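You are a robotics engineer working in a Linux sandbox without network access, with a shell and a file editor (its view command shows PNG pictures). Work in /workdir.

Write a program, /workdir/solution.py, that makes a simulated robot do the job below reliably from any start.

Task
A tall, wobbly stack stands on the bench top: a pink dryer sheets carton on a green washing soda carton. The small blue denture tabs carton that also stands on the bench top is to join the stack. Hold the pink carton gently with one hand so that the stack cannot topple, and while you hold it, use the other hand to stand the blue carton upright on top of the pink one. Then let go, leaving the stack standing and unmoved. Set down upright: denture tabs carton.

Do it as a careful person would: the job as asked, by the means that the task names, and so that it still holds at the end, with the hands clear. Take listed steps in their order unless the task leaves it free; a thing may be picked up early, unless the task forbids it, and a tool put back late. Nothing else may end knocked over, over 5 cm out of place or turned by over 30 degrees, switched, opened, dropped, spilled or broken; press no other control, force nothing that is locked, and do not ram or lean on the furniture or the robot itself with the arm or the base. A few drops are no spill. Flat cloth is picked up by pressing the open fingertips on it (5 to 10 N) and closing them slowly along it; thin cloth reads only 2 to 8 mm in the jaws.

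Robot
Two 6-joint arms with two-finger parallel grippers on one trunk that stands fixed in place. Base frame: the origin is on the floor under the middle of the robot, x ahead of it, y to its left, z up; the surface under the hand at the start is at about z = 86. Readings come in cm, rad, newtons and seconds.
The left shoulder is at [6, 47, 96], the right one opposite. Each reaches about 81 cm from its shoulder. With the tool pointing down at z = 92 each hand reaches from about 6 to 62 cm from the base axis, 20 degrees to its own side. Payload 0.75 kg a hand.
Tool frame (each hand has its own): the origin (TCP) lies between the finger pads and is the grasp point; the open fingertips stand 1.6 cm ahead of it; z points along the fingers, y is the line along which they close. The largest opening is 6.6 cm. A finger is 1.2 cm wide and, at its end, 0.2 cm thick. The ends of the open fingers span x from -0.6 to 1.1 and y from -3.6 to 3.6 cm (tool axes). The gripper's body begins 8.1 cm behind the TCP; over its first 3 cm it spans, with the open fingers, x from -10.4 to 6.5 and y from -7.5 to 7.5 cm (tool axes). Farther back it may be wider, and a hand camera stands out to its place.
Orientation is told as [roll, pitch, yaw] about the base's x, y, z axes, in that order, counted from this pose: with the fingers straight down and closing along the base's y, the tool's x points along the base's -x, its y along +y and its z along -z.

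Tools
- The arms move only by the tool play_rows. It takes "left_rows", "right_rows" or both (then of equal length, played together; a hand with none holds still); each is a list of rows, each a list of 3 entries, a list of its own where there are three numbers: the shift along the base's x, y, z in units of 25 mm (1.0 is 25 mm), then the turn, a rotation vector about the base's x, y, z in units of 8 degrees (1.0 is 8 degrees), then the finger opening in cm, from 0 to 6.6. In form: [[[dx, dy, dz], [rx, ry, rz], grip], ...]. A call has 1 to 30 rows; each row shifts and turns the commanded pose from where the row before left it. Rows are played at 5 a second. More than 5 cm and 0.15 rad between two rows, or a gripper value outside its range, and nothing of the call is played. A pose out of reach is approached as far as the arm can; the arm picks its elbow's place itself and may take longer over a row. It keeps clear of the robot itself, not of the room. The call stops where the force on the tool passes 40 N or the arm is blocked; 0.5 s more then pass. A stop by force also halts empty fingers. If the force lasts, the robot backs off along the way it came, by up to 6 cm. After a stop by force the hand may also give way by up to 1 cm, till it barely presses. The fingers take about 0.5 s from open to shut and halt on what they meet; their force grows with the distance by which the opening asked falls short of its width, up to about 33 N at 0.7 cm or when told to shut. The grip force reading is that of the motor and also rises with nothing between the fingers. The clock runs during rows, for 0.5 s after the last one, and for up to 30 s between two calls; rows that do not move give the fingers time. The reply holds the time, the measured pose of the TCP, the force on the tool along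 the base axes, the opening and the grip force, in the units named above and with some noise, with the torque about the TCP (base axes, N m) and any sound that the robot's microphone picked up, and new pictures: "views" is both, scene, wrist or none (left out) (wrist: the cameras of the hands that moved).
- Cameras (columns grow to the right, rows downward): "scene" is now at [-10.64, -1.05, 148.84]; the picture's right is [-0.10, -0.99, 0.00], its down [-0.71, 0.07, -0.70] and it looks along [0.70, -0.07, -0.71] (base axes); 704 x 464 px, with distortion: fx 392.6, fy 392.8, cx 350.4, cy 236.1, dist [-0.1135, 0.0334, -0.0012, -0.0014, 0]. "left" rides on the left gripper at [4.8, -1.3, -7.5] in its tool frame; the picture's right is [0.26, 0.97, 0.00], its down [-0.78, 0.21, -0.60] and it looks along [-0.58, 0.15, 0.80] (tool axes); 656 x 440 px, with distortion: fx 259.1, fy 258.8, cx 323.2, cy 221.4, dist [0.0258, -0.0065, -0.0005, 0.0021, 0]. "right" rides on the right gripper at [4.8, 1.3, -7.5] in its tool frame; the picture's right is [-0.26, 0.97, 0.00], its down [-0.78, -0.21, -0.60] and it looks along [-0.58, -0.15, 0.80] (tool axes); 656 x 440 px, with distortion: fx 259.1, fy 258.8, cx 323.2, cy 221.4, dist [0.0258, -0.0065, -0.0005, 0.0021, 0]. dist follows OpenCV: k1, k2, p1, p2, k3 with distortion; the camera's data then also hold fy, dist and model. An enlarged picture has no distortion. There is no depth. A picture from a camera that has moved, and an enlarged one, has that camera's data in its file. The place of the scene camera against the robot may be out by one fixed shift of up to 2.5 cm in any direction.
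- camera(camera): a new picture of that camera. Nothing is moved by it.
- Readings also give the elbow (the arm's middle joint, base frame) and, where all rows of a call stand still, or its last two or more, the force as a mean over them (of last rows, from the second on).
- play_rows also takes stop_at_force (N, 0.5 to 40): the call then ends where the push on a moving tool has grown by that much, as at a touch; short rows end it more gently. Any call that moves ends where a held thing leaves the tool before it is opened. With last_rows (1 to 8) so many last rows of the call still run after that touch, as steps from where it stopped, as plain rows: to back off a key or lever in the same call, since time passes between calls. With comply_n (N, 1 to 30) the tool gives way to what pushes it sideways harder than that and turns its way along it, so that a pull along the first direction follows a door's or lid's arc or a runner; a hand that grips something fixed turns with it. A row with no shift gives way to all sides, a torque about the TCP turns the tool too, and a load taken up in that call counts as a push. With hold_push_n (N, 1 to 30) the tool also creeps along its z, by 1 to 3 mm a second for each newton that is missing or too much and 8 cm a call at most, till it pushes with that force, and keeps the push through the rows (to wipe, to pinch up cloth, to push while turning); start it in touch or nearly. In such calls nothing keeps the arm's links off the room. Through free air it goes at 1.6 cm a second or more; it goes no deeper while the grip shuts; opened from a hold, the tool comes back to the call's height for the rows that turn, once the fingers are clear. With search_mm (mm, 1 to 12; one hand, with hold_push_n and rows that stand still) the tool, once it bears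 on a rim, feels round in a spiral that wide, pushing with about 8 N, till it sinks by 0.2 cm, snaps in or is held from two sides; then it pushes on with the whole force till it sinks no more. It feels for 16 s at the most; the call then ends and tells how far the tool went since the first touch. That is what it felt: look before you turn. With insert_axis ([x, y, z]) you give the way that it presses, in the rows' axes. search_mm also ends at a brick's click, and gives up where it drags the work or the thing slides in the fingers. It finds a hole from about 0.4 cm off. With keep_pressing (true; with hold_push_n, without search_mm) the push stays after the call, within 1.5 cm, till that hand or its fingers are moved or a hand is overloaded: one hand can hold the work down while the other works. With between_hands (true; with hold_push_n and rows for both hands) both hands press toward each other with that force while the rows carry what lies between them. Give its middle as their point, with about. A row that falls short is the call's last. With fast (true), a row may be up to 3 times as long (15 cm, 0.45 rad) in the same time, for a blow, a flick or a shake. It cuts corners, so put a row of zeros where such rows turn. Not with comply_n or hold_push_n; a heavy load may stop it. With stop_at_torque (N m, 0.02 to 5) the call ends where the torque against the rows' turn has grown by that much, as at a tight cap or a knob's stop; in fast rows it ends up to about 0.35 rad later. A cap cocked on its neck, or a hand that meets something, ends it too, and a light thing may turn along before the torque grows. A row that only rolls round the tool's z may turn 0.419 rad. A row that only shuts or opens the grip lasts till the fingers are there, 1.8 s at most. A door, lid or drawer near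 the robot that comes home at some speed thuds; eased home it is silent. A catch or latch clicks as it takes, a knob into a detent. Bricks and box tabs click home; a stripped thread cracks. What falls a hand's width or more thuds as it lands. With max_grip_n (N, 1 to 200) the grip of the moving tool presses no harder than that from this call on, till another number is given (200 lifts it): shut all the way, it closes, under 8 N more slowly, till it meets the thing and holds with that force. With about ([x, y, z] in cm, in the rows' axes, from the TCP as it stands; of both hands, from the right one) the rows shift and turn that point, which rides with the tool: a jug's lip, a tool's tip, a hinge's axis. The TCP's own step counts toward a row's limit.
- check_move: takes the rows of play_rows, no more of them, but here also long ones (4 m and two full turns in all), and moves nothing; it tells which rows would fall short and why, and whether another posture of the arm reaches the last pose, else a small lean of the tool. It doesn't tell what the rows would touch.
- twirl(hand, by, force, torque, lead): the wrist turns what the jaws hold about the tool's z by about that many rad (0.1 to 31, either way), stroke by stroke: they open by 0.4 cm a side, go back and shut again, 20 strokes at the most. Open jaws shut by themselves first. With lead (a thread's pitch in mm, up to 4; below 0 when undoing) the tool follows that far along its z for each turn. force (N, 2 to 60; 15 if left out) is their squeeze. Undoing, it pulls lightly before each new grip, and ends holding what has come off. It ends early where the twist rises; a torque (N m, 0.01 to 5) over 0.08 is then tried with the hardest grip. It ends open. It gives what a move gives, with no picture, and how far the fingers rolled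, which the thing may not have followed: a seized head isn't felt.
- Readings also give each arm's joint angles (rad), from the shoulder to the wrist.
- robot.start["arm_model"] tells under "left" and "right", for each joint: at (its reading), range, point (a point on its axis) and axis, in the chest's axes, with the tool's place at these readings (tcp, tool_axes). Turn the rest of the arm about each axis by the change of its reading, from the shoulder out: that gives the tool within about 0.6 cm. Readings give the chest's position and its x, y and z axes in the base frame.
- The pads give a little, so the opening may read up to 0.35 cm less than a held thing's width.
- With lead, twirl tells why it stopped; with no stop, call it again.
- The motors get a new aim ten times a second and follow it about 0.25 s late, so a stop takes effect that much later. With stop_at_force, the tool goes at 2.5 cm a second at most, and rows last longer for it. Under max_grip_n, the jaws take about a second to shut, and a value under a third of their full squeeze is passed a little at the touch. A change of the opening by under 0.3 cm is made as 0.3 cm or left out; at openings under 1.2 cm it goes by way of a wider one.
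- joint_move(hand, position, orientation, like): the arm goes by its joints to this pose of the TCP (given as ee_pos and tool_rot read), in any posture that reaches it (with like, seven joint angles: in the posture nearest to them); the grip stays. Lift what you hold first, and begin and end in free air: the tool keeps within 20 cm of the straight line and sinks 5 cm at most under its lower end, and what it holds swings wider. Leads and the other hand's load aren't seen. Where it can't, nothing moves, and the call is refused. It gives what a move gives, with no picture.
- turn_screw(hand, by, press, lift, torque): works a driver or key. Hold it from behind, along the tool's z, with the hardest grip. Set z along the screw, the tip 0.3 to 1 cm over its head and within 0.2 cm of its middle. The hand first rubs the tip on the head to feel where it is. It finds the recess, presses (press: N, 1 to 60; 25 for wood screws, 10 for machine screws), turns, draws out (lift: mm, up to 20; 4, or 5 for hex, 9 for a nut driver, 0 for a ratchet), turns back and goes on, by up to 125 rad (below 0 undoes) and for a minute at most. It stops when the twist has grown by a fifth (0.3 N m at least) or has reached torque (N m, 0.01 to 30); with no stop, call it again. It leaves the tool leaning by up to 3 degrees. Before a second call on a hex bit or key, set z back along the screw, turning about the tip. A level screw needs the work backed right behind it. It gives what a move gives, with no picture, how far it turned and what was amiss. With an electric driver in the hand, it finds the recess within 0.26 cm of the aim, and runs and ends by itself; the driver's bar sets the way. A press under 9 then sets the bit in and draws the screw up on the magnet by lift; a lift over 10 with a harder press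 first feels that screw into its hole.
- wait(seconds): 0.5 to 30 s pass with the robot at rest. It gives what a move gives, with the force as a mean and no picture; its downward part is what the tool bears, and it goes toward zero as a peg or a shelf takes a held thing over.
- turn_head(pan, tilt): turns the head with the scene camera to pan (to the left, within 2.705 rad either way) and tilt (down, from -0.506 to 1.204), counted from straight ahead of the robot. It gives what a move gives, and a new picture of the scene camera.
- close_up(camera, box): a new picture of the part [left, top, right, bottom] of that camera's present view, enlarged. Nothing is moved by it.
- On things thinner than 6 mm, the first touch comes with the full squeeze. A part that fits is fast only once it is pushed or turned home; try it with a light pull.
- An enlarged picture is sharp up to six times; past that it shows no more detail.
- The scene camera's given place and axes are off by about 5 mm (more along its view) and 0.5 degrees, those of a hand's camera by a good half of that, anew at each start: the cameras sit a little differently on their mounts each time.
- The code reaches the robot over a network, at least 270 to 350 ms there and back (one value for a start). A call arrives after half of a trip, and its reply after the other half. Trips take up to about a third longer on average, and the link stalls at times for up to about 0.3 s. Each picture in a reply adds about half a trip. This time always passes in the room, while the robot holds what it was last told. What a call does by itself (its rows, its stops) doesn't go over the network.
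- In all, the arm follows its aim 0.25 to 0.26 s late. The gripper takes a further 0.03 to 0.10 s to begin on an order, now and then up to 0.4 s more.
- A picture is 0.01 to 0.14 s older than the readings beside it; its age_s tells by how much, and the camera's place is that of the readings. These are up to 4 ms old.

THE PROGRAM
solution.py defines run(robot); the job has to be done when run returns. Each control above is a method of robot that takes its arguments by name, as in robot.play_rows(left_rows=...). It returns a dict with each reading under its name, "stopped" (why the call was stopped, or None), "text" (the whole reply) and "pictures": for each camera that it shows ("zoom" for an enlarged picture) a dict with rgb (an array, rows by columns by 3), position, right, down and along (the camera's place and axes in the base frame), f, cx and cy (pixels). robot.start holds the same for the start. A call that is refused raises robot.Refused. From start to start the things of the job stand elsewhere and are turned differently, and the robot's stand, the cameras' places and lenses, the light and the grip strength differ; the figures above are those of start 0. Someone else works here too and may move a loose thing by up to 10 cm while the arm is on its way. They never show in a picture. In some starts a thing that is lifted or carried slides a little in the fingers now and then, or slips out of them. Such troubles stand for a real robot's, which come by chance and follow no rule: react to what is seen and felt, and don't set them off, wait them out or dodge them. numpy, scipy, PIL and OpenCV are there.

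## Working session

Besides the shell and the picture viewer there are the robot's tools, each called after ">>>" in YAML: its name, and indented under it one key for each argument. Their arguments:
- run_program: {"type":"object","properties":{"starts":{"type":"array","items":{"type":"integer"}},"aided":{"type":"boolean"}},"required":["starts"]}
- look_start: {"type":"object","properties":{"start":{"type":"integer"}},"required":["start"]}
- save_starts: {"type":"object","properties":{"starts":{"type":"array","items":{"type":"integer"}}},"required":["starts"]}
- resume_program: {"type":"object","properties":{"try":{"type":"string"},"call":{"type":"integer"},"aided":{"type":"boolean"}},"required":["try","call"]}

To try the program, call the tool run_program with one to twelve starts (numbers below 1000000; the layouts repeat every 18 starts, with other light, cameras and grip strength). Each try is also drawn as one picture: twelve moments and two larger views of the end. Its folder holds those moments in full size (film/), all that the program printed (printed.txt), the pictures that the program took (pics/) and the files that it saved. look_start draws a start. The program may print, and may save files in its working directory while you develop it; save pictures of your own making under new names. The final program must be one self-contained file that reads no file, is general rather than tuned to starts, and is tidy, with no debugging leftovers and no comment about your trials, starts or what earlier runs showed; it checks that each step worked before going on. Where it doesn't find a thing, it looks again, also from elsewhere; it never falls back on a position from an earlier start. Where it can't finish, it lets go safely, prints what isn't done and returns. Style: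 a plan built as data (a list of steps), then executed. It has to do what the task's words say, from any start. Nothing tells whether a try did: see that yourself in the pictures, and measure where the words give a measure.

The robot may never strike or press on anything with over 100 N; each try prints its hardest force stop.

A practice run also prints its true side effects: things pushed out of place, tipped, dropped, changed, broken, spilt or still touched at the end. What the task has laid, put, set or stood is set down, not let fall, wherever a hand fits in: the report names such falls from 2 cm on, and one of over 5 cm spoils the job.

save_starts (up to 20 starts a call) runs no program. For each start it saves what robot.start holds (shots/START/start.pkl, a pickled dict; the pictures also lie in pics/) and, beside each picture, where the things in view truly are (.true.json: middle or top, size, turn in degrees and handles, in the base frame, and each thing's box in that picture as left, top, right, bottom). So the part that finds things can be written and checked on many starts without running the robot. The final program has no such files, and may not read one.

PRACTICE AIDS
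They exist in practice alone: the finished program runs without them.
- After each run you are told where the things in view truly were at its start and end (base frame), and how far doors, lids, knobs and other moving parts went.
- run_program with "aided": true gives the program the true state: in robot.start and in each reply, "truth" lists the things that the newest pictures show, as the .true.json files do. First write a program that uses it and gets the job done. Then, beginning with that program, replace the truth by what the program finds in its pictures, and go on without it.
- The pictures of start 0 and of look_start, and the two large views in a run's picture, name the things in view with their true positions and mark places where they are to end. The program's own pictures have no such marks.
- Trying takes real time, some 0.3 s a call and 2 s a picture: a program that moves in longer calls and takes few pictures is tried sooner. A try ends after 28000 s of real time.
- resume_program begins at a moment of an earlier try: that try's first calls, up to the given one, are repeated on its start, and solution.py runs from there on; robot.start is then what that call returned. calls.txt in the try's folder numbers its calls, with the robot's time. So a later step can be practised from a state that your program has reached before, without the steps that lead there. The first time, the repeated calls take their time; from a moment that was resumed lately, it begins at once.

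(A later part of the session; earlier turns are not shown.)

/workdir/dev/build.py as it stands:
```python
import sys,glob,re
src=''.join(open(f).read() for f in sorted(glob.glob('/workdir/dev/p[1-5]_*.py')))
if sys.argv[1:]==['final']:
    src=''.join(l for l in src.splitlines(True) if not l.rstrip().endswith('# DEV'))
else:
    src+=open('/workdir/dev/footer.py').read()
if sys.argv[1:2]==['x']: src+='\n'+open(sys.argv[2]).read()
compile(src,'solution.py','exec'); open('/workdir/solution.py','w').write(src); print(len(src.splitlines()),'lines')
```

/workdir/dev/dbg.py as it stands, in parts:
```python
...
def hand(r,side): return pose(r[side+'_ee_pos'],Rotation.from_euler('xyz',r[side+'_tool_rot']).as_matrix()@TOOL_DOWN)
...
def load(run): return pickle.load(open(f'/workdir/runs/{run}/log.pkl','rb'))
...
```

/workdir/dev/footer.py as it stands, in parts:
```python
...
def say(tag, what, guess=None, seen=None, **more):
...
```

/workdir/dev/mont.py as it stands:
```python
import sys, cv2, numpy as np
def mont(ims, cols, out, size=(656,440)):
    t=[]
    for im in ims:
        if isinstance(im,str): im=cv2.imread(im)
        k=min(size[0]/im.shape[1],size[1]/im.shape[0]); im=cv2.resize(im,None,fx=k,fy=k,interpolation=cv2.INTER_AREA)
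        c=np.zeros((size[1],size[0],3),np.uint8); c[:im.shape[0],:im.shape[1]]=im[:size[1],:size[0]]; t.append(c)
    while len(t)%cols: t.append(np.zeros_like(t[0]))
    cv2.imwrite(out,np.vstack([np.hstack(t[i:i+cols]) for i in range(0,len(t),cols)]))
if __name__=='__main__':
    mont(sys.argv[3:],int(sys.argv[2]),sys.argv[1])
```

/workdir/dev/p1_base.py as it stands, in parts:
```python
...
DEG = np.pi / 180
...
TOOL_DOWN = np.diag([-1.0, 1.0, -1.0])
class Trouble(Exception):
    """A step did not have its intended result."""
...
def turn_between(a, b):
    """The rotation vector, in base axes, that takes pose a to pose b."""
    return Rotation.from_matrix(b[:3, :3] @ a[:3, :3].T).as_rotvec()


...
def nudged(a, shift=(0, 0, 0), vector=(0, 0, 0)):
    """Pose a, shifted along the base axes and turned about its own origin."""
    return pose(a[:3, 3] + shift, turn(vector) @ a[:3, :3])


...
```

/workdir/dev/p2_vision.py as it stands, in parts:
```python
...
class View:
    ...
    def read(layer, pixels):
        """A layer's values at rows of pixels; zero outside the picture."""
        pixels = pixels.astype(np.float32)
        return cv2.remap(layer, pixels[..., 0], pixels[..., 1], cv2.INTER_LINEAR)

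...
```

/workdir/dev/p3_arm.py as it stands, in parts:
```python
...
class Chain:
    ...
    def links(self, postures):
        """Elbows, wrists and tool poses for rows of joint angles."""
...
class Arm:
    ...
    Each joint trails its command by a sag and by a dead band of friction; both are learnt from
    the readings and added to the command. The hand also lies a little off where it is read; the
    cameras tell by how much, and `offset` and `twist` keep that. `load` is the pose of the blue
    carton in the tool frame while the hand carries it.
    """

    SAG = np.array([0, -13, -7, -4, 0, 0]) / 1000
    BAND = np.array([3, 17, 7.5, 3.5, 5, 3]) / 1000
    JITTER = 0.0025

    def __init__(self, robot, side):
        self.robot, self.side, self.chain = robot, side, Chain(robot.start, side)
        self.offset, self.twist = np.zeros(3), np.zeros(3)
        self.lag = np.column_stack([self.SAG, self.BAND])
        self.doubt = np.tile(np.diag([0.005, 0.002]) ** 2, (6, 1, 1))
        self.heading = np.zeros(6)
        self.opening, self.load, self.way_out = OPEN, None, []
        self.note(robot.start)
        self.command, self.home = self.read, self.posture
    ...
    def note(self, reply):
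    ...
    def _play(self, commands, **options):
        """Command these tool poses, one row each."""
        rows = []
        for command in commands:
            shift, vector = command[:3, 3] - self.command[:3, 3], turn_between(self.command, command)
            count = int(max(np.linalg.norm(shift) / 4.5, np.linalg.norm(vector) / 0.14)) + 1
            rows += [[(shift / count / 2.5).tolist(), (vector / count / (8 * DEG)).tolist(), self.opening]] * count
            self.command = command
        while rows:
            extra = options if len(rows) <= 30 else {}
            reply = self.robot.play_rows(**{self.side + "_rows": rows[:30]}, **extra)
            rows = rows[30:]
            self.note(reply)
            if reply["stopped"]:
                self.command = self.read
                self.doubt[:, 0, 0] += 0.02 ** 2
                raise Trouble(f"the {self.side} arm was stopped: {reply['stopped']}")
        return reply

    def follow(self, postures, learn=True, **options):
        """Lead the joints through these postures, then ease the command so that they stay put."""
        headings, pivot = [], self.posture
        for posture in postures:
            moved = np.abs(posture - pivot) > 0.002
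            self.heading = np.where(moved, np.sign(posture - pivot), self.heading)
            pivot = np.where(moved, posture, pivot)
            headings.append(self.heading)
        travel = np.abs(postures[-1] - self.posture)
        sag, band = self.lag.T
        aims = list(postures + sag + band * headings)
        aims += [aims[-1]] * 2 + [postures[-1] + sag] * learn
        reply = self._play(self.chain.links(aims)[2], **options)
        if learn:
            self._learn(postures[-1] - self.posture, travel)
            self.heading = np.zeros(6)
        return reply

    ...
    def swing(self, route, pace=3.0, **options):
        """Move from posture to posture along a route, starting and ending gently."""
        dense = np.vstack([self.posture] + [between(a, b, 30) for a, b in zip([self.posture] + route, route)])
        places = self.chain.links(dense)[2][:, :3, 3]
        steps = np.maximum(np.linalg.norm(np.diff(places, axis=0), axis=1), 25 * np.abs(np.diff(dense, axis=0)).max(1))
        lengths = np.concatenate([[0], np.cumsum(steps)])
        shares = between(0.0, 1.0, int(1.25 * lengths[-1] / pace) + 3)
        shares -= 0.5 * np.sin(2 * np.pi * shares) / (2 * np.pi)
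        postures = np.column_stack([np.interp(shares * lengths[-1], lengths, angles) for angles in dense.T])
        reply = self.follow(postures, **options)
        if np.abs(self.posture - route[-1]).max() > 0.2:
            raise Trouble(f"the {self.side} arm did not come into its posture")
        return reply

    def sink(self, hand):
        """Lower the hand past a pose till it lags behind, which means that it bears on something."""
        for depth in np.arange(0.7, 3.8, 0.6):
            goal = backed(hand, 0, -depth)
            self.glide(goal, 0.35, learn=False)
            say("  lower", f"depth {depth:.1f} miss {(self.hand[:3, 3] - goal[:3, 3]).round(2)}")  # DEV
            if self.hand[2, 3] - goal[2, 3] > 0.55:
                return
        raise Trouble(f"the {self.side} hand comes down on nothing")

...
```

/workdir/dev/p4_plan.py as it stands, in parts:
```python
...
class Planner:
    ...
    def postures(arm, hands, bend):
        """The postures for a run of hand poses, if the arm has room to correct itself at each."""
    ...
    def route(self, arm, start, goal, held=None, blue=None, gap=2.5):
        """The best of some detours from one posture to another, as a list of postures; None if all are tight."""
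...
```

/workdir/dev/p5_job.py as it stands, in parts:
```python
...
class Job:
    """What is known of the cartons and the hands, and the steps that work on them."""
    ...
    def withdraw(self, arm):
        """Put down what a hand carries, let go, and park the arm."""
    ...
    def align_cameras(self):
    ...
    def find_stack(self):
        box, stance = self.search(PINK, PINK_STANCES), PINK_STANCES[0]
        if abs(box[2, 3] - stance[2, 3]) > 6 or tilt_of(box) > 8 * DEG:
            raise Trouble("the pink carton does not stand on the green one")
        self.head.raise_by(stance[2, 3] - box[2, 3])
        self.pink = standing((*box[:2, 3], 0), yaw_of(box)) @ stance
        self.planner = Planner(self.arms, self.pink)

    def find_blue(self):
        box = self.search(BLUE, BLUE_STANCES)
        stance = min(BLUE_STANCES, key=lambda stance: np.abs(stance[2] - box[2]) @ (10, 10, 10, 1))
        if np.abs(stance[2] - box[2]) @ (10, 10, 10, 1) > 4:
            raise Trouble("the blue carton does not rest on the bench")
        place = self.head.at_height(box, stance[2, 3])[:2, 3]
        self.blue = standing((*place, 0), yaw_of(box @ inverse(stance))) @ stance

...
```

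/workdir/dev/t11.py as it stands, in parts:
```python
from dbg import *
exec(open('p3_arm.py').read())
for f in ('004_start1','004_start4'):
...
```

View /workdir/runs/019_start42/film.png

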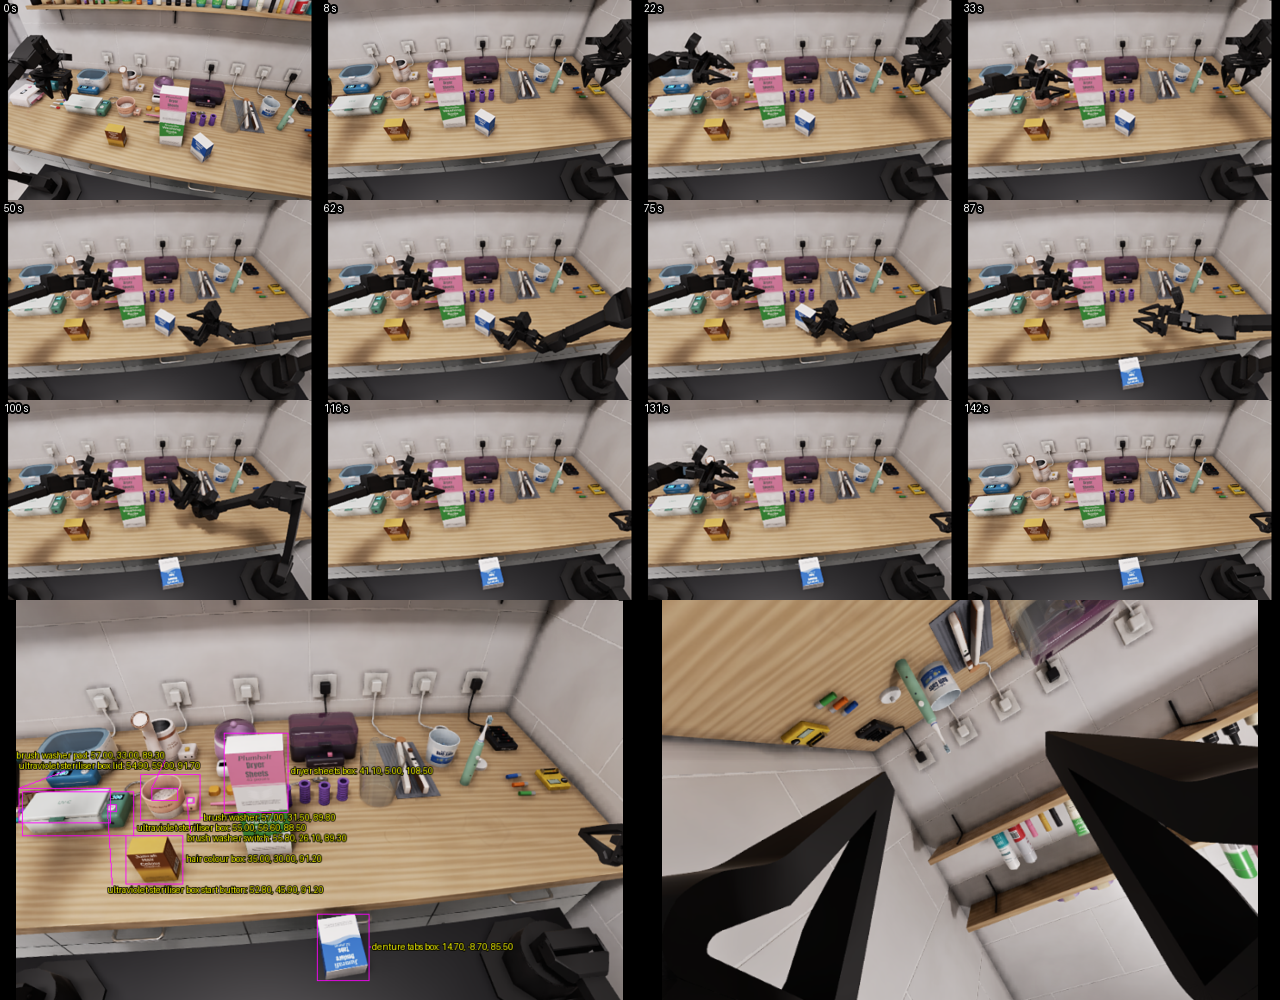

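```bash
cd /workdir/dev; python3 - <<'E'
import pickle,numpy as np,glob
np.set_printoptions(precision=2,suppress=True,linewidth=200)
L=pickle.load(open('/workdir/runs/019_start42/log.pkl','rb'))
for k in (33,34,35,37,38,40):
    n,kw,r=L['calls'][k]
    print(k,[l for l in r['text'].split('\n') if not l.startswith(('left_','right_','chest','head'))],[q for q in r if not q.startswith(('left_','right_'))])
from collections import Counter
C=Counter()
for d in sorted(glob.glob('/workdir/runs/01[2-9]_*/log.pkl')):
    L=pickle.load(open(d,'rb'))
    for k,(n,kw,r) in enumerate(L['calls']):
        if n=='play_rows':
            for l in r['text'].split('\n'):
                if not l.startswith(('left_','right_','chest','head','time_s')) and 'picture' not in l: C[d.split('/')[-2]+' '+l[:200]]+=1
for k,v in C.items(): print(v,k)
E
```

```text
33 ['time_s: 95.2', "right hand out of reach, approached as far as the arm can: row 9 (row 9: the arm can't take that pose from this posture; short by 2.2 cm and 0.087 rad)", "right joints allow a turn about the tool's z of: [3.84, -4.887]"] ['stopped', 'text', 'time_s', 'right hand out of reach, approached as far as the arm can', "right joints allow a turn about the tool's z of", 'chest position', 'chest axes', 'head pan, tilt', 'truth', 'pictures']
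34 ['time_s: 96.3', "right hand out of reach, approached as far as the arm can: row 1 (row 1: the arm can't take that pose from this posture; short by 0.5 cm and 0.052 rad)", "right joints allow a turn about the tool's z of: [4.014, -5.236]"] ['stopped', 'text', 'time_s', 'right hand out of reach, approached as far as the arm can', "right joints allow a turn about the tool's z of", 'chest position', 'chest axes', 'head pan, tilt', 'truth', 'pictures']
35 ['time_s: 100.1', 'right hand out of reach, approached as far as the arm can: row 10 (row 10: joint 5 at its end (1 is at the shoulder); short by 1.4 cm and 0.105 rad)', "right joints allow a turn about the tool's z of: [2.967, -2.967]"] ['stopped', 'text', 'time_s', 'right hand out of reach, approached as far as the arm can', "right joints allow a turn about the tool's z of", 'chest position', 'chest axes', 'head pan, tilt', 'truth', 'pictures']
37 ['time_s: 103.2', 'right hand out of reach, approached as far as the arm can: row 1 (row 1: joint 5 at its end (1 is at the shoulder); short by 1.4 cm and 0.122 rad)', "right joints allow a turn about the tool's z of: [2.967, -2.967]"] ['stopped', 'text', 'time_s', 'right hand out of reach, approached as far as the arm can', "right joints allow a turn about the tool's z of", 'chest position', 'chest axes', 'head pan, tilt', 'truth', 'pictures']
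38 ['time_s: 109.9', "right hand out of reach, approached as far as the arm can: row 28 (row 28: the arm can't take that pose from this posture; short by 0.9 cm and 0.017 rad)", "right joints allow a turn about the tool's z of: [3.665, -2.967]"] ['stopped', 'text', 'time_s', 'right hand out of reach, approached as far as the arm can', "right joints allow a turn about the tool's z of", 'chest position', 'chest axes', 'head pan, tilt', 'truth', 'pictures']
40 ['time_s: 112.9', "right hand out of reach, approached as far as the arm can: row 3 (row 3: the arm would meet the robot's body; short by 1.3 cm and 0.087 rad)", "right joints allow a turn about the tool's z of: [2.793, -3.142]"] ['stopped', 'text', 'time_s', 'right hand out of reach, approached as far as the arm can', "right joints allow a turn about the tool's z of", 'chest position', 'chest axes', 'head pan, tilt', 'truth', 'pictures']
3 012_start13 left joints allow a turn about the tool's z of: [1.396, -4.538]
2 012_start13 left joints allow a turn about the tool's z of: [1.396, -4.712]
8 012_start13 left joints allow a turn about the tool's z of: [1.047, -4.887]
2 012_start13 right joints allow a turn about the tool's z of: [5.061, -0.873]
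2 012_start13 right joints allow a turn about the tool's z of: [5.236, -0.698]
5 012_start13 right joints allow a turn about the tool's z of: [5.411, -0.524]
3 012_start13 right joints allow a turn about the tool's z of: [4.189, -1.92]
1 012_start13 right joints allow a turn about the tool's z of: [4.014, -1.92]
5 012_start13 right joints allow a turn about the tool's z of: [4.189, -1.745]
1 012_start13 right joints allow a turn about the tool's z of: [2.967, -2.967]
1 012_start13 left joints allow a turn about the tool's z of: [2.967, -2.967]
3 012_start16 left joints allow a turn about the tool's z of: [1.396, -4.538]
3 012_start16 left joints allow a turn about the tool's z of: [1.222, -4.712]
9 012_start16 left joints allow a turn about the tool's z of: [1.047, -4.887]
1 012_start16 right joints allow a turn about the tool's z of: [5.061, -1.047]
1 012_start16 right joints allow a turn about the tool's z of: [5.061, -0.873]
1 012_start16 right joints allow a turn about the tool's z of: [5.411, -0.524]
1 012_start16 right joints allow a turn about the tool's z of: [5.411, -0.698]
4 012_start16 right joints allow a turn about the tool's z of: [5.76, -0.349]
2 012_start16 right joints allow a turn about the tool's z of: [5.585, -0.349]
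3 012_start16 right joints allow a turn about the tool's z of: [4.014, -1.92]
1 012_start16 right joints allow a turn about the tool's z of: [4.014, -2.094]
4 012_start16 right joints allow a turn about the tool's z of: [4.189, -1.92]
9 012_start16 right joints allow a turn about the tool's z of: [4.189, -1.745]
1 012_start16 right joints allow a turn about the tool's z of: [2.967, -2.967]
2 012_start16 left joints allow a turn about the tool's z of: [2.967, -2.967]
3 012_start22 left joints allow a turn about the tool's z of: [1.396, -4.538]
1 012_start22 left joints allow a turn about the tool's z of: [1.222, -4.712]
2 012_start22 left joints allow a turn about the tool's z of: [1.396, -4.712]
3 012_start22 left joints allow a turn about the tool's z of: [1.047, -4.887]
5 012_start22 left joints allow a turn about the tool's z of: [1.222, -4.887]
3 012_start22 right joints allow a turn about the tool's z of: [0.873, -5.061]
4 012_start22 right joints allow a turn about the tool's z of: [0.698, -5.236]
1 012_start22 right joints allow a turn about the tool's z of: [0.873, -5.236]
1 012_start22 right joints allow a turn about the tool's z of: [1.745, -4.189]
6 012_start22 right joints allow a turn about the tool's z of: [4.014, -1.92]
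3 012_start22 right joints allow a turn about the tool's z of: [4.189, -1.92]
6 012_start22 right joints allow a turn about the tool's z of: [4.189, -1.745]
1 012_start22 right joints allow a turn about the tool's z of: [2.967, -2.967]
1 012_start22 left joints allow a turn about the tool's z of: [2.967, -2.967]
3 012_start29 left joints allow a turn about the tool's z of: [1.396, -4.538]
2 012_start29 left joints allow a turn about the tool's z of: [1.222, -4.712]
5 012_start29 left joints allow a turn about the tool's z of: [1.047, -4.887]
4 012_start29 left joints allow a turn about the tool's z of: [1.222, -4.887]
2 012_start29 right joints allow a turn about the tool's z of: [1.571, -4.363]
1 012_start29 right joints allow a turn about the tool's z of: [2.269, -3.84]
1 012_start29 right joints allow a turn about the tool's z of: [3.316, -2.793]
1 012_start29 right joints allow a turn about the tool's z of: [3.491, -2.618]
2 012_start29 right joints allow a turn about the tool's z of: [3.142, -2.793]
2 012_start29 right joints allow a turn about the tool's z of: [3.142, -2.967]
5 012_start29 right joints allow a turn about the tool's z of: [2.967, -2.967]
1 012_start29 right joints allow a turn about the tool's z of: [1.222, -4.887]
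3 012_start29 right joints allow a turn about the tool's z of: [0.698, -5.236]
1 012_start29 right joints allow a turn about the tool's z of: [0.524, -5.411]
5 012_start29 right joints allow a turn about the tool's z of: [0.873, -5.236]
2 012_start29 right joints allow a turn about the tool's z of: [0.873, -5.061]
1 012_start29 right joints allow a turn about the tool's z of: [2.618, -3.316]
2 012_start29 left joints allow a turn about the tool's z of: [2.967, -2.967]
11 012_start38 right joints allow a turn about the tool's z of: [4.014, -1.92]
3 012_start38 right joints allow a turn about the tool's z of: [3.665, -2.269]
7 012_start38 right joints allow a turn about the tool's z of: [3.84, -2.269]
2 012_start38 right joints allow a turn about the tool's z of: [2.967, -2.967]
3 012_start38 left joints allow a turn about the tool's z of: [1.396, -4.538]
3 012_start38 left joints allow a turn about the tool's z of: [1.222, -4.712]
10 012_start38 left joints allow a turn about the tool's z of: [1.047, -4.887]
1 012_start38 right joints allow a turn about the tool's z of: [5.061, -0.873]
2 012_start38 right joints allow a turn about the tool's z of: [5.236, -0.698]
1 012_start38 right joints allow a turn about the tool's z of: [5.585, -0.524]
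3 012_start38 right joints allow a turn about the tool's z of: [5.585, -0.349]
1 012_start38 right joints allow a turn about the tool's z of: [5.411, -0.524]
3 012_start38 right joints allow a turn about the tool's z of: [3.84, -2.094]
5 012_start38 right joints allow a turn about the tool's z of: [4.014, -2.094]
1 012_start38 left joints allow a turn about the tool's z of: [2.967, -2.967]
3 012_start7 left joints allow a turn about the tool's z of: [1.396, -4.538]
3 012_start7 left joints allow a turn about the tool's z of: [1.396, -4.712]
9 012_start7 left joints allow a turn about the tool's z of: [1.222, -4.887]
2 012_start7 right joints allow a turn about the tool's z of: [0.873, -5.061]
2 012_start7 right joints allow a turn about the tool's z of: [0.698, -5.411]
2 012_start7 right joints allow a turn about the tool's z of: [0.698, -5.236]
12 012_start7 right joints allow a turn about the tool's z of: [0.349, -5.585]
1 012_start7 right joints allow a turn about the tool's z of: [0.524, -5.585]
4 012_start7 right joints allow a turn about the tool's z of: [0.349, -5.76]
2 012_start7 right joints allow a turn about the tool's z of: [0.524, -5.411]
3 012_start7 right joints allow a turn about the tool's z of: [2.967, -2.967]
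1 012_start7 right joints allow a turn about the tool's z of: [2.443, -3.665]
2 012_start7 right joints allow a turn about the tool's z of: [3.84, -2.094]
1 012_start7 right joints allow a turn about the tool's z of: [3.84, -2.269]
1 012_start7 right joints allow a turn about the tool's z of: [4.014, -2.094]
6 012_start7 right joints allow a turn about the tool's z of: [4.014, -1.92]
1 012_start7 left joints allow a turn about the tool's z of: [2.967, -2.967]
3 013_start39 left joints allow a turn about the tool's z of: [1.396, -4.538]
3 013_start39 left joints allow a turn about the tool's z of: [1.222, -4.712]
8 013_start39 left joints allow a turn about the tool's z of: [1.047, -4.887]
1 013_start39 right joints allow a turn about the tool's z of: [0.873, -5.061]
1 013_start39 right joints allow a turn about the tool's z of: [0.873, -5.236]
1 013_start39 right joints allow a turn about the tool's z of: [0.524, -5.411]
1 013_start39 right joints allow a turn about the tool's z of: [0.349, -5.585]
3 013_start39 right joints allow a turn about the tool's z of: [0.349, -5.76]
1 013_start39 right joints allow a turn about the tool's z of: [0.524, -5.585]
1 013_start39 right joints allow a turn about the tool's z of: [1.92, -4.014]
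3 013_start39 right joints allow a turn about the tool's z of: [4.014, -2.094]
10 013_start39 right joints allow a turn about the tool's z of: [4.014, -1.92]
2 013_start39 right joints allow a turn about the tool's z of: [4.189, -1.92]
1 013_start39 right joints allow a turn about the tool's z of: [2.967, -2.967]
2 013_start39 left joints allow a turn about the tool's z of: [2.967, -2.967]
3 013_start40 left joints allow a turn about the tool's z of: [1.396, -4.538]
1 013_start40 left joints allow a turn about the tool's z of: [1.222, -4.712]
2 013_start40 left joints allow a turn about the tool's z of: [1.396, -4.712]
9 013_start40 left joints allow a turn about the tool's z of: [1.047, -4.887]
3 013_start40 right joints allow a turn about the tool's z of: [0.873, -5.061]
2 013_start40 right joints allow a turn about the tool's z of: [0.873, -5.236]
4 013_start40 right joints allow a turn about the tool's z of: [0.698, -5.236]
1 013_start40 right joints allow a turn about the tool's z of: [1.92, -4.189]
4 013_start40 right joints allow a turn about the tool's z of: [4.014, -1.92]
1 013_start40 right joints allow a turn about the tool's z of: [4.014, -2.094]
2 013_start40 right joints allow a turn about the tool's z of: [4.189, -1.92]
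8 013_start40 right joints allow a turn about the tool's z of: [4.189, -1.745]
1 013_start40 right joints allow a turn about the tool's z of: [2.967, -2.967]
1 013_start40 left joints allow a turn about the tool's z of: [2.967, -2.967]
3 013_start41 left joints allow a turn about the tool's z of: [1.396, -4.538]
3 013_start41 left joints allow a turn about the tool's z of: [1.222, -4.712]
9 013_start41 left joints allow a turn about the tool's z of: [1.047, -4.887]
1 013_start41 right joints allow a turn about the tool's z of: [0.873, -5.061]
1 013_start41 right joints allow a turn about the tool's z of: [0.698, -5.236]
3 013_start41 right joints allow a turn about the tool's z of: [0.524, -5.411]
5 013_start41 right joints allow a turn about the tool's z of: [0.349, -5.585]
1 013_start41 right joints allow a turn about the tool's z of: [1.92, -4.014]
1 013_start41 right joints allow a turn about the tool's z of: [3.84, -2.094]
2 013_start41 right joints allow a turn about the tool's z of: [4.014, -2.094]
1 013_start41 right joints allow a turn about the tool's z of: [4.014, -1.92]
1 013_start41 right joints allow a turn about the tool's z of: [4.189, -1.92]
6 013_start41 right joints allow a turn about the tool's z of: [4.189, -1.745]
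1 013_start41 right joints allow a turn about the tool's z of: [2.967, -2.967]
2 013_start41 left joints allow a turn about the tool's z of: [2.967, -2.967]
3 013_start42 left joints allow a turn about the tool's z of: [1.396, -4.538]
2 013_start42 left joints allow a turn about the tool's z of: [1.222, -4.712]
8 013_start42 left joints allow a turn about the tool's z of: [1.047, -4.887]
1 013_start42 right joints allow a turn about the tool's z of: [3.491, -2.443]
2 013_start42 right joints allow a turn about the tool's z of: [3.316, -2.793]
4 013_start42 right joints allow a turn about the tool's z of: [3.142, -2.793]
2 013_start42 right joints allow a turn about the tool's z of: [3.142, -2.967]
1 013_start42 right joints allow a turn about the tool's z of: [2.094, -4.014]
5 013_start42 right joints allow a turn about the tool's z of: [0.873, -5.061]
1 013_start42 right joints allow a turn about the tool's z of: [1.047, -5.061]
6 013_start42 right joints allow a turn about the tool's z of: [1.047, -4.887]
1 013_start42 right joints allow a turn about the tool's z of: [2.793, -3.316]
1 013_start42 right joints allow a turn about the tool's z of: [2.967, -2.967]
1 013_start42 left joints allow a turn about the tool's z of: [2.967, -2.967]
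3 013_start43 left joints allow a turn about the tool's z of: [1.396, -4.538]
2 013_start43 left joints allow a turn about the tool's z of: [1.396, -4.712]
1 013_start43 left joints allow a turn about the tool's z of: [1.222, -4.712]
9 013_start43 left joints allow a turn about the tool's z of: [1.222, -4.887]
1 013_start43 right joints allow a turn about the tool's z of: [0.873, -5.061]
1 013_start43 right joints allow a turn about the tool's z of: [0.698, -5.411]
1 013_start43 right joints allow a turn about the tool's z of: [0.698, -5.236]
4 013_start43 right joints allow a turn about the tool's z of: [0.349, -5.585]
1 013_start43 right joints allow a turn about the tool's z of: [0.524, -5.411]
< truncated lines 164-385 >
...8_start44 right joints allow a turn about the tool's z of: [1.222, -4.712]
1 018_start44 heard: thud
1 018_start44 right joints allow a turn about the tool's z of: [1.396, -4.538]
1 018_start44 right joints allow a turn about the tool's z of: [2.967, -2.967]
2 018_start44 left joints allow a turn about the tool's z of: [2.967, -2.967]
3 018_start46 left joints allow a turn about the tool's z of: [1.396, -4.538]
3 018_start46 left joints allow a turn about the tool's z of: [1.222, -4.712]
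8 018_start46 left joints allow a turn about the tool's z of: [1.047, -4.887]
1 018_start46 right joints allow a turn about the tool's z of: [5.061, -1.047]
1 018_start46 right joints allow a turn about the tool's z of: [5.061, -0.873]
1 018_start46 right joints allow a turn about the tool's z of: [5.411, -0.698]
1 018_start46 right joints allow a turn about the tool's z of: [5.236, -0.698]
1 018_start46 right joints allow a turn about the tool's z of: [5.585, -0.349]
1 018_start46 right joints allow a turn about the tool's z of: [5.76, -0.349]
2 018_start46 right joints allow a turn about the tool's z of: [5.76, -0.175]
1 018_start46 right joints allow a turn about the tool's z of: [5.585, -0.524]
1 018_start46 right joints allow a turn about the tool's z of: [4.538, -1.571]
2 018_start46 right joints allow a turn about the tool's z of: [4.363, -1.745]
1 018_start46 heard: thud
2 018_start46 right joints allow a turn about the tool's z of: [4.189, -1.745]
2 018_start46 right joints allow a turn about the tool's z of: [2.967, -2.967]
2 018_start46 right joints allow a turn about the tool's z of: [1.571, -4.363]
2 018_start46 right joints allow a turn about the tool's z of: [1.222, -4.712]
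6 018_start46 right joints allow a turn about the tool's z of: [1.047, -4.887]
3 018_start46 right joints allow a turn about the tool's z of: [1.745, -4.363]
2 018_start46 right joints allow a turn about the tool's z of: [2.094, -4.014]
1 018_start46 right joints allow a turn about the tool's z of: [1.396, -4.712]
1 018_start46 right joints allow a turn about the tool's z of: [0.873, -5.061]
2 018_start46 right joints allow a turn about the tool's z of: [0.873, -5.236]
2 018_start46 right joints allow a turn about the tool's z of: [0.698, -5.236]
1 018_start46 right joints allow a turn about the tool's z of: [1.92, -4.189]
2 018_start46 right joints allow a turn about the tool's z of: [1.92, -4.014]
1 018_start46 left joints allow a turn about the tool's z of: [2.967, -2.967]
3 018_start52 left joints allow a turn about the tool's z of: [1.396, -4.538]
3 018_start52 left joints allow a turn about the tool's z of: [1.222, -4.712]
8 018_start52 left joints allow a turn about the tool's z of: [1.047, -4.887]
5 018_start52 right joints allow a turn about the tool's z of: [5.061, -0.873]
1 018_start52 right joints allow a turn about the tool's z of: [5.411, -0.698]
1 018_start52 right joints allow a turn about the tool's z of: [5.585, -0.349]
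3 018_start52 right joints allow a turn about the tool's z of: [5.76, -0.349]
1 018_start52 right joints allow a turn about the tool's z of: [5.585, -0.524]
1 018_start52 right joints allow a turn about the tool's z of: [4.887, -1.222]
1 018_start52 heard: thud
1 018_start52 right joints allow a turn about the tool's z of: [4.887, -1.047]
1 018_start52 right joints allow a turn about the tool's z of: [3.142, -2.793]
1 018_start52 right joints allow a turn about the tool's z of: [2.967, -2.967]
2 018_start52 left joints allow a turn about the tool's z of: [2.967, -2.967]
3 019_start41 left joints allow a turn about the tool's z of: [1.396, -4.538]
3 019_start41 left joints allow a turn about the tool's z of: [1.222, -4.712]
9 019_start41 left joints allow a turn about the tool's z of: [1.047, -4.887]
1 019_start41 right joints allow a turn about the tool's z of: [0.873, -5.061]
1 019_start41 right joints allow a turn about the tool's z of: [0.698, -5.236]
3 019_start41 right joints allow a turn about the tool's z of: [0.524, -5.411]
14 019_start41 right joints allow a turn about the tool's z of: [0.349, -5.585]
1 019_start41 right joints allow a turn about the tool's z of: [1.396, -4.538]
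5 019_start41 right joints allow a turn about the tool's z of: [1.745, -4.189]
1 019_start41 heard: thud
8 019_start41 right joints allow a turn about the tool's z of: [2.967, -2.967]
5 019_start41 right joints allow a turn about the tool's z of: [4.538, -1.571]
3 019_start41 right joints allow a turn about the tool's z of: [4.712, -1.222]
2 019_start41 right joints allow a turn about the tool's z of: [4.712, -1.396]
3 019_start41 right joints allow a turn about the tool's z of: [4.538, -1.396]
3 019_start41 right joints allow a turn about the tool's z of: [2.094, -3.84]
1 019_start41 right joints allow a turn about the tool's z of: [2.793, -3.316]
1 019_start41 right joints allow a turn about the tool's z of: [3.142, -2.793]
16 019_start41 right joints allow a turn about the tool's z of: [1.92, -4.014]
3 019_start41 right joints allow a turn about the tool's z of: [1.92, -4.189]
4 019_start41 right joints allow a turn about the tool's z of: [4.014, -2.094]
1 019_start41 right joints allow a turn about the tool's z of: [3.491, -2.443]
8 019_start41 right joints allow a turn about the tool's z of: [0.698, -5.411]
6 019_start41 right joints allow a turn about the tool's z of: [4.189, -1.92]
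2 019_start41 right joints allow a turn about the tool's z of: [4.014, -1.92]
1 019_start41 right joints allow a turn about the tool's z of: [4.189, -1.745]
2 019_start41 left joints allow a turn about the tool's z of: [2.967, -2.967]
3 019_start42 left joints allow a turn about the tool's z of: [1.396, -4.538]
2 019_start42 left joints allow a turn about the tool's z of: [1.222, -4.712]
9 019_start42 left joints allow a turn about the tool's z of: [1.047, -4.887]
1 019_start42 right joints allow a turn about the tool's z of: [3.491, -2.443]
2 019_start42 right joints allow a turn about the tool's z of: [3.316, -2.793]
4 019_start42 right joints allow a turn about the tool's z of: [3.142, -2.793]
2 019_start42 right joints allow a turn about the tool's z of: [3.142, -2.967]
1 019_start42 right joints allow a turn about the tool's z of: [2.618, -3.491]
2 019_start42 right joints allow a turn about the tool's z of: [2.269, -3.665]
1 019_start42 heard: thud
1 019_start42 right joints allow a turn about the tool's z of: [1.92, -4.014]
1 019_start42 right joints allow a turn about the tool's z of: [1.222, -4.712]
1 019_start42 right hand out of reach, approached as far as the arm can: row 9 (row 9: the arm can't take that pose from this posture; short by 2.2 cm and 0.087 rad)
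1 019_start42 right joints allow a turn about the tool's z of: [3.84, -4.887]
1 019_start42 right hand out of reach, approached as far as the arm can: row 1 (row 1: the arm can't take that pose from this posture; short by 0.5 cm and 0.052 rad)
1 019_start42 right joints allow a turn about the tool's z of: [4.014, -5.236]
1 019_start42 right hand out of reach, approached as far as the arm can: row 10 (row 10: joint 5 at its end (1 is at the shoulder); short by 1.4 cm and 0.105 rad)
3 019_start42 right joints allow a turn about the tool's z of: [2.967, -2.967]
1 019_start42 right hand out of reach, approached as far as the arm can: row 1 (row 1: joint 5 at its end (1 is at the shoulder); short by 1.4 cm and 0.122 rad)
1 019_start42 right hand out of reach, approached as far as the arm can: row 28 (row 28: the arm can't take that pose from this posture; short by 0.9 cm and 0.017 rad)
1 019_start42 right joints allow a turn about the tool's z of: [3.665, -2.967]
1 019_start42 right joints allow a turn about the tool's z of: [3.142, -3.142]
1 019_start42 right hand out of reach, approached as far as the arm can: row 3 (row 3: the arm would meet the robot's body; short by 1.3 cm and 0.087 rad)
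7 019_start42 right joints allow a turn about the tool's z of: [2.793, -3.142]
1 019_start42 right hand out of reach, approached as far as the arm can: row 1 (row 1: the arm would meet the robot's body; short by 1.9 cm and 0.122 rad)
2 019_start42 right hand out of reach, approached as far as the arm can: row 1 (row 1: the arm would meet the robot's body; short by 2.0 cm and 0.122 rad)
1 019_start42 right hand out of reach, approached as far as the arm can: row 1 (row 1: the arm would meet the robot's body; short by 1.8 cm and 0.105 rad)
1 019_start42 right hand out of reach, approached as far as the arm can: row 1 (row 1: the arm would meet the robot's body; short by 2.3 cm and 0.122 rad)
1 019_start42 right hand out of reach, approached as far as the arm can: row 1 (row 1: the arm would meet the robot's body; short by 2.1 cm and 0.122 rad)
2 019_start42 left joints allow a turn about the tool's z of: [2.967, -2.967]
3 019_start44 left joints allow a turn about the tool's z of: [1.396, -4.538]
1 019_start44 left joints allow a turn about the tool's z of: [1.222, -4.712]
2 019_start44 left joints allow a turn about the tool's z of: [1.222, -4.887]
7 019_start44 left joints allow a turn about the tool's z of: [1.047, -5.061]
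2 019_start44 left joints allow a turn about the tool's z of: [0.873, -5.061]
2 019_start44 right joints allow a turn about the tool's z of: [0.873, -5.061]
1 019_start44 right joints allow a turn about the tool's z of: [0.524, -5.411]
1 019_start44 right joints allow a turn about the tool's z of: [0.698, -5.411]
2 019_start44 right joints allow a turn about the tool's z of: [0.349, -5.76]
3 019_start44 right joints allow a turn about the tool's z of: [0.175, -5.76]
1 019_start44 right joints allow a turn about the tool's z of: [0.349, -5.585]
1 019_start44 right joints allow a turn about the tool's z of: [1.396, -4.538]
2 019_start44 right joints allow a turn about the tool's z of: [1.047, -5.061]
1 019_start44 heard: thud
1 019_start44 right joints allow a turn about the tool's z of: [1.047, -4.887]
1 019_start44 right joints allow a turn about the tool's z of: [1.222, -4.712]
1 019_start44 right joints allow a turn about the tool's z of: [2.967, -2.967]
2 019_start44 left joints allow a turn about the tool's z of: [2.967, -2.967]
3 019_start45 left joints allow a turn about the tool's z of: [1.396, -4.538]
2 019_start45 left joints allow a turn about the tool's z of: [1.222, -4.712]
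9 019_start45 left joints allow a turn about the tool's z of: [1.047, -4.887]
3 019_start45 right joints allow a turn about the tool's z of: [0.873, -5.061]
5 019_start45 right joints allow a turn about the tool's z of: [0.698, -5.236]
1 019_start45 right joints allow a turn about the tool's z of: [1.222, -4.712]
2 019_start45 right joints allow a turn about the tool's z of: [1.745, -4.363]
1 019_start45 heard: thud
2 019_start45 right joints allow a turn about the tool's z of: [1.745, -4.189]
3 019_start45 right joints allow a turn about the tool's z of: [2.967, -2.967]
1 019_start45 right joints allow a turn about the tool's z of: [4.712, -1.222]
10 019_start45 right joints allow a turn about the tool's z of: [4.887, -1.047]
1 019_start45 right joints allow a turn about the tool's z of: [4.189, -1.92]
1 019_start45 right joints allow a turn about the tool's z of: [4.014, -1.92]
6 019_start45 right joints allow a turn about the tool's z of: [3.84, -2.094]
2 019_start45 right joints allow a turn about the tool's z of: [3.84, -2.269]
6 019_start45 right joints allow a turn about the tool's z of: [4.014, -2.094]
2 019_start45 left joints allow a turn about the tool's z of: [2.967, -2.967]
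3 019_start46 left joints allow a turn about the tool's z of: [1.396, -4.538]
3 019_start46 left joints allow a turn about the tool's z of: [1.222, -4.712]
8 019_start46 left joints allow a turn about the tool's z of: [1.047, -4.887]
3 019_start46 right joints allow a turn about the tool's z of: [5.061, -1.047]
1 019_start46 right joints allow a turn about the tool's z of: [5.061, -0.873]
2 019_start46 right joints allow a turn about the tool's z of: [5.411, -0.698]
1 019_start46 right joints allow a turn about the tool's z of: [5.76, -0.349]
3 019_start46 right joints allow a turn about the tool's z of: [5.76, -0.175]
1 019_start46 right joints allow a turn about the tool's z of: [5.585, -0.349]
2 019_start46 right joints allow a turn about the tool's z of: [4.887, -1.222]
1 019_start46 heard: thud
1 019_start46 right joints allow a turn about the tool's z of: [4.712, -1.222]
1 019_start46 right joints allow a turn about the tool's z of: [4.538, -1.396]
1 019_start46 right joints allow a turn about the tool's z of: [3.142, -2.967]
4 019_start46 right joints allow a turn about the tool's z of: [2.967, -2.967]
11 019_start46 right joints allow a turn about the tool's z of: [4.014, -1.92]
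1 019_start46 right joints allow a turn about the tool's z of: [3.142, -2.793]
1 019_start46 right joints allow a turn about the tool's z of: [1.047, -5.061]
5 019_start46 right joints allow a turn about the tool's z of: [0.349, -5.585]
5 019_start46 right joints allow a turn about the tool's z of: [0.349, -5.76]
9 019_start46 right joints allow a turn about the tool's z of: [0.524, -5.411]
1 019_start46 right joints allow a turn about the tool's z of: [1.92, -4.014]
7 019_start46 right joints allow a turn about the tool's z of: [4.189, -1.92]
1 019_start46 right joints allow a turn about the tool's z of: [4.014, -2.094]
1 019_start46 left joints allow a turn about the tool's z of: [2.967, -2.967]
3 019_start52 left joints allow a turn about the tool's z of: [1.396, -4.538]
3 019_start52 left joints allow a turn about the tool's z of: [1.222, -4.712]
9 019_start52 left joints allow a turn about the tool's z of: [1.047, -4.887]
2 019_start52 right joints allow a turn about the tool's z of: [5.061, -0.873]
1 019_start52 right joints allow a turn about the tool's z of: [5.411, -0.698]
2 019_start52 right joints allow a turn about the tool's z of: [5.585, -0.349]
3 019_start52 right joints allow a turn about the tool's z of: [5.76, -0.349]
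1 019_start52 right joints allow a turn about the tool's z of: [4.538, -1.396]
4 019_start52 right joints allow a turn about the tool's z of: [4.363, -1.745]
1 019_start52 heard: thud
16 019_start52 right joints allow a turn about the tool's z of: [4.189, -1.745]
2 019_start52 right joints allow a turn about the tool's z of: [4.189, -1.92]
4 019_start52 right joints allow a turn about the tool's z of: [2.967, -2.967]
10 019_start52 right joints allow a turn about the tool's z of: [0.698, -5.236]
4 019_start52 right joints allow a turn about the tool's z of: [1.047, -4.887]
3 019_start52 right joints allow a turn about the tool's z of: [2.094, -3.84]
1 019_start52 right joints allow a turn about the tool's z of: [2.793, -3.316]
5 019_start52 right joints allow a turn about the tool's z of: [4.014, -1.92]
7 019_start52 right joints allow a turn about the tool's z of: [4.014, -2.094]
2 019_start52 left joints allow a turn about the tool's z of: [2.967, -2.967]
```

```bash
cd /workdir/dev
cat > t42.py <<'E'
from dbg import *
L=load('019_start42'); C=L['calls']
for k in (36,39,42,43):
    n,kw,r=C[k]; h=hand(C[k-1][2],'right')
    for s,v,g in kw['right_rows']: h=nudged(h,np.array(s)*2.5,np.array(v)*8*DEG)
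    e=hand(r,'right'); print(k,(e[:3,3]-h[:3,3]),turn_between(h,e)/DEG,any('out of reach' in q for q in r))
n=0
for d in sorted(glob.glob('/workdir/runs/0*/log.pkl')):
    try: L=pickle.load(open(d,'rb')); cs=L['calls']
    except Exception: continue
    bad=[k for k,c in enumerate(cs) if any('out of reach' in q for q in c[2])]
    x=[sum(a*b<0 for a,b in zip(q,q[1:])) for q in [[c[2][s+'_joint angles'][5] for c in cs if s+'_joint angles' in c[2]] for s in ('left','right')]]
    n+=sum(x)
    if bad: print(d,bad[:3])
print('crossings',n)
E
python3 t42.py 2>&1 | tail -12
```

```text
36 [ 0.44  0.6  -1.19] [-0.45  0.57 -0.17] False
39 [-0.31  0.11  0.36] [ 0.02 -0.61  0.61] False
42 [-0.22 -0.72  0.09] [ 0.21 -0.72 -1.99] True
43 [-0.29 -0.87 -0.04] [ 0.2  -1.11 -2.08] True
/workdir/runs/019_start42/log.pkl [33, 34, 35]
crossings 18
```

```bash
cd /workdir/dev; python3 - <<'E'
p=open('p3_arm.py').read()
old=p[p.index("        while rows:\n"):p.index("    def follow(")]
new='''        while rows:
            extra = options if len(rows) <= 30 else {}
            reply = self._check(self.robot.play_rows(**{self.side + "_rows": rows[:30]}, **extra))
            rows = rows[30:]
        return reply

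    def _check(self, reply):
        """Take the readings after a move, and raise if it was cut short."""
        self.note(reply)
        why = reply["stopped"] or next((reply[key] for key in reply if "out of reach" in key), None)
        if why:
            self.command = self.read
            self.doubt[:, 0, 0] += 0.02 ** 2
            raise Trouble(f"the {self.side} arm was stopped: {why}")
        return reply

    def _vault(self, posture):
        """Go to a posture by the joints: rows cannot be relied on to lead through a straight wrist."""
        aim = posture + self.lag[:, 0]
        command = self.chain.links(aim)[2][0]
        angles = Rotation.from_matrix(command[:3, :3] @ TOOL_DOWN).as_euler("xyz")
        reply = self.robot.joint_move(hand=self.side, position=command[:3, 3].tolist(), orientation=angles.tolist(),
                                      like=np.insert(aim, 2, 0.0).tolist())
        self.command = command
        self._check(reply)
        say("  vault", f"{(self.posture - posture).round(3)} t {reply['time_s']}")  # DEV

'''
p=p.replace(old,new)
old=p[p.index("        reply = self.follow(postures, **options)\n        if np.abs(self.posture - route"):p.index("    def sink(")]
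new='''        runs = np.split(postures, np.flatnonzero(np.diff(np.abs(postures[:, 4]) < self.STRAIGHT)) + 1)
        for run in runs[:-1]:
            if abs(run[0, 4]) < self.STRAIGHT:
                self._vault(postures[np.flatnonzero((postures == run[-1]).all(1))[0] + 1])
            else:
                self.follow(run, learn=False)
        reply = self.follow(runs[-1], **options)
        if np.abs(self.posture - route[-1]).max() > 0.2:
            raise Trouble(f"the {self.side} arm did not come into its posture")
        return reply

'''
new=new.replace('''        for run in runs[:-1]:
            if abs(run[0, 4]) < self.STRAIGHT:
                self._vault(postures[np.flatnonzero((postures == run[-1]).all(1))[0] + 1])
            else:
                self.follow(run, learn=False)
''','''        for leg, following in zip(legs, legs[1:]):
            if abs(leg[0, 4]) < self.STRAIGHT:
                self._vault(following[0])
            else:
                self.follow(leg, learn=False)
''').replace("runs = ","legs = ").replace("runs[-1]","legs[-1]")
p=p.replace(old,new)
p=p.replace("    JITTER = 0.0025\n","    JITTER = 0.0025\n    STRAIGHT = 0.15\n")
open('p3_arm.py','w').write(p)
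E
cat > x5.py <<'E'
def _run(robot):
    job = Job(robot); job.align_cameras(); job.find_stack(); job.find_blue()
    arm = job.arms[0]
    for q in ([0.7, -0.84, 2.627, -1.466, -0.396, 1.728], [0.6, -0.5, 2.3, 0.8, -0.6, -0.9]):
        q = np.array(q)
        arm.swing([q]); print("at", (arm.posture - q).round(3), arm.hand[:3, 3].round(1))
        job.withdraw(arm); print("home", (arm.posture - arm.home).round(3))
E
python3 build.py x x5.py
```

```text
1457 lines
```

>>> run_program:
  starts: [42]
  aided: true

```text
start 42: the program ran to its end; ended at 53 s after 19 calls; force stops 0; side effects: none; picture: runs/020_start42/film.png
truly, at the start (base frame, cm): dryer sheets box middle [41.0, 5.0, 108.5], turned -90.0 degrees; denture tabs box middle [35.4, -8.8, 91.2], turned 47.0 degrees; hair colour box middle [35.0, 30.0, 91.2], turned -90.0 degrees; toothbrush head middle [58.8, -53.0, 104.9], turned -90.0 degrees; ultraviolet steriliser box start button middle [52.8, 45.9, 91.2], slid to -0.0 (shut 0.0, open 0.3); electric toothbrush power button middle [57.4, -53.0, 96.5], slid to -0.0 (shut 0.0, open 0.3); ultraviolet steriliser box lid middle [54.9, 59.0, 91.7], turned to -0.0 degrees (shut 0.0, open 100.0); electric toothbrush middle [59.0, -53.0, 93.5], turned -90.0 degrees; ultraviolet steriliser box middle [55.0, 56.6, 88.5], turned -90.0 degrees; brush washer pad middle [57.0, 33.0, 89.3], turned to 0.0 degrees (shut 0.0, open 360.0); brush washer middle [57.0, 31.5, 89.8], turned -90.0 degrees; bench jug middle [57.5, -25.0, 93.2], turned 0.0 degrees; brush washer switch middle [55.8, 26.1, 89.3], slid to 0.0 (shut 0.0, open 1.8); rechargeable battery middle [51.9, -70.0, 86.7], turned -94.0 degrees
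truly, at the end (base frame, cm): dryer sheets box middle [41.0, 5.0, 108.5], turned -90.0 degrees; denture tabs box middle [35.4, -8.8, 91.2], turned 47.0 degrees; hair colour box middle [35.0, 30.0, 91.2], turned -90.0 degrees; toothbrush head middle [58.8, -53.0, 104.9], turned -90.0 degrees; ultraviolet steriliser box start button middle [52.8, 45.9, 91.2], slid to -0.0 (shut 0.0, open 0.3); electric toothbrush power button middle [57.4, -53.0, 96.5], slid to -0.0 (shut 0.0, open 0.3); ultraviolet steriliser box lid middle [54.9, 59.0, 91.7], turned to -0.0 degrees (shut 0.0, open 100.0); electric toothbrush middle [59.0, -53.0, 93.5], turned -90.0 degrees; ultraviolet steriliser box middle [55.0, 56.6, 88.5], turned -90.0 degrees; brush washer pad middle [57.0, 33.0, 89.3], turned to 0.0 degrees (shut 0.0, open 360.0); brush washer middle [57.0, 31.5, 89.8], turned -90.0 degrees; bench jug middle [57.5, -25.0, 93.2], turned 0.0 degrees; brush washer switch middle [55.8, 26.1, 89.3], slid to 0.0 (shut 0.0, open 1.8); rechargeable battery middle [51.9, -70.0, 86.7], turned -94.0 degrees
truly, parts that move: ultraviolet steriliser box start button slides from 0 (shut) to 3 (open) mm: -0 at the start, -0 to -0 on the way, -0 at the end; electric toothbrush power button slides from 0 (shut) to 3 (open) mm: -0 at the start, -0 to -0 on the way, -0 at the end; ultraviolet steriliser box lid turns from 0 (shut) to 100 (open) degrees: -0 at the start, -0 to -0 on the way, -0 at the end; brush washer pad turns from 0 (shut) to 360 (open) degrees: 0 at the start, 0 to 0 on the way, 0 at the end; brush washer switch slides from 0 (shut) to 18 (open) mm: 0 at the start, 0 to 0 on the way, 0 at the end; straightener arm turns from 0 (shut) to 9 (open) degrees: 9 at the start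, 9 to 9 on the way, 9 at the end
at [-0.   -0.02  0.    0.01 -0.01 -0.01] [ 23.  -22.5 111.3]
home [ 0.    0.01 -0.   -0.01  0.    0.01]
at [-0.   -0.    0.   -0.01  0.    0.01] [ 41.8 -32.4 122.4]
home [-0.    0.01 -0.    0.    0.   -0.01]
calls 19 time 52.9
```

```bash
cd /workdir; grep vault runs/020_start42/log.txt; python3 - <<'E'
import pickle,numpy as np
L=pickle.load(open('/workdir/runs/020_start42/log.pkl','rb'))
for k,(n,kw,r) in enumerate(L['calls']):
    if k>5 and 'right_ee_pos' in r: print(k,n,len(kw.get('right_rows',[])),r.get('right_ee_pos'),np.round(r['right_joint angles'],2).tolist(),r['time_s'],[l for l in r['text'].split('\n') if not l.startswith(('left','right_','right joints','chest','head','time_s'))])
E
```

```text
[9]   vault [-0.    0.   -0.01 -0.    0.01  0.  ] t 21.0
[12]   vault [ 0.   -0.    0.01  0.   -0.01 -0.01] t 27.8
[15]   vault [-0.01  0.01 -0.01 -0.01  0.01  0.01] t 40.1
[18]   vault [ 0.   -0.01  0.01  0.01 -0.01 -0.01] t 47.5
7 play_rows 23 [36.84, -32.4, 117.54] [0.52, -0.73, 0.0, 2.37, -1.15, 0.15, 1.34] 19.6 []
8 joint_move 0 [30.48, -25.77, 114.53] [0.63, -0.78, 0.0, 2.51, -1.31, -0.15, 1.54] 21.0 []
9 play_rows 10 [23.04, -22.49, 111.27] [0.7, -0.86, 0.0, 2.63, -1.45, -0.4, 1.71] 23.8 []
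10 play_rows 8 [30.4, -25.71, 114.2] [0.62, -0.78, 0.0, 2.52, -1.29, -0.17, 1.52] 26.3 []
11 joint_move 0 [36.63, -32.28, 117.03] [0.53, -0.73, 0.0, 2.38, -1.09, 0.16, 1.28] 27.8 []
12 play_rows 25 [30.21, -47.12, 115.62] [0.0, -0.32, 0.0, 1.58, -0.01, 1.9, 0.01] 33.6 []
13 play_rows 20 [43.49, -28.59, 119.34] [0.4, -0.44, 0.0, 2.07, 0.53, 0.22, -0.6] 38.5 []
14 joint_move 0 [43.6, -29.09, 121.17] [0.5, -0.46, 0.0, 2.17, 0.65, -0.18, -0.74] 40.1 []
15 play_rows 11 [41.84, -32.36, 122.38] [0.6, -0.5, 0.0, 2.3, 0.8, -0.6, -0.9] 43.2 []
16 play_rows 9 [43.43, -29.36, 121.39] [0.49, -0.47, 0.0, 2.18, 0.63, -0.19, -0.72] 45.8 []
17 joint_move 0 [43.27, -28.72, 119.7] [0.4, -0.46, 0.0, 2.08, 0.55, 0.21, -0.62] 47.5 []
18 play_rows 22 [30.22, -47.08, 115.78] [-0.01, -0.33, 0.0, 1.58, 0.0, 1.9, -0.01] 52.9 []
```

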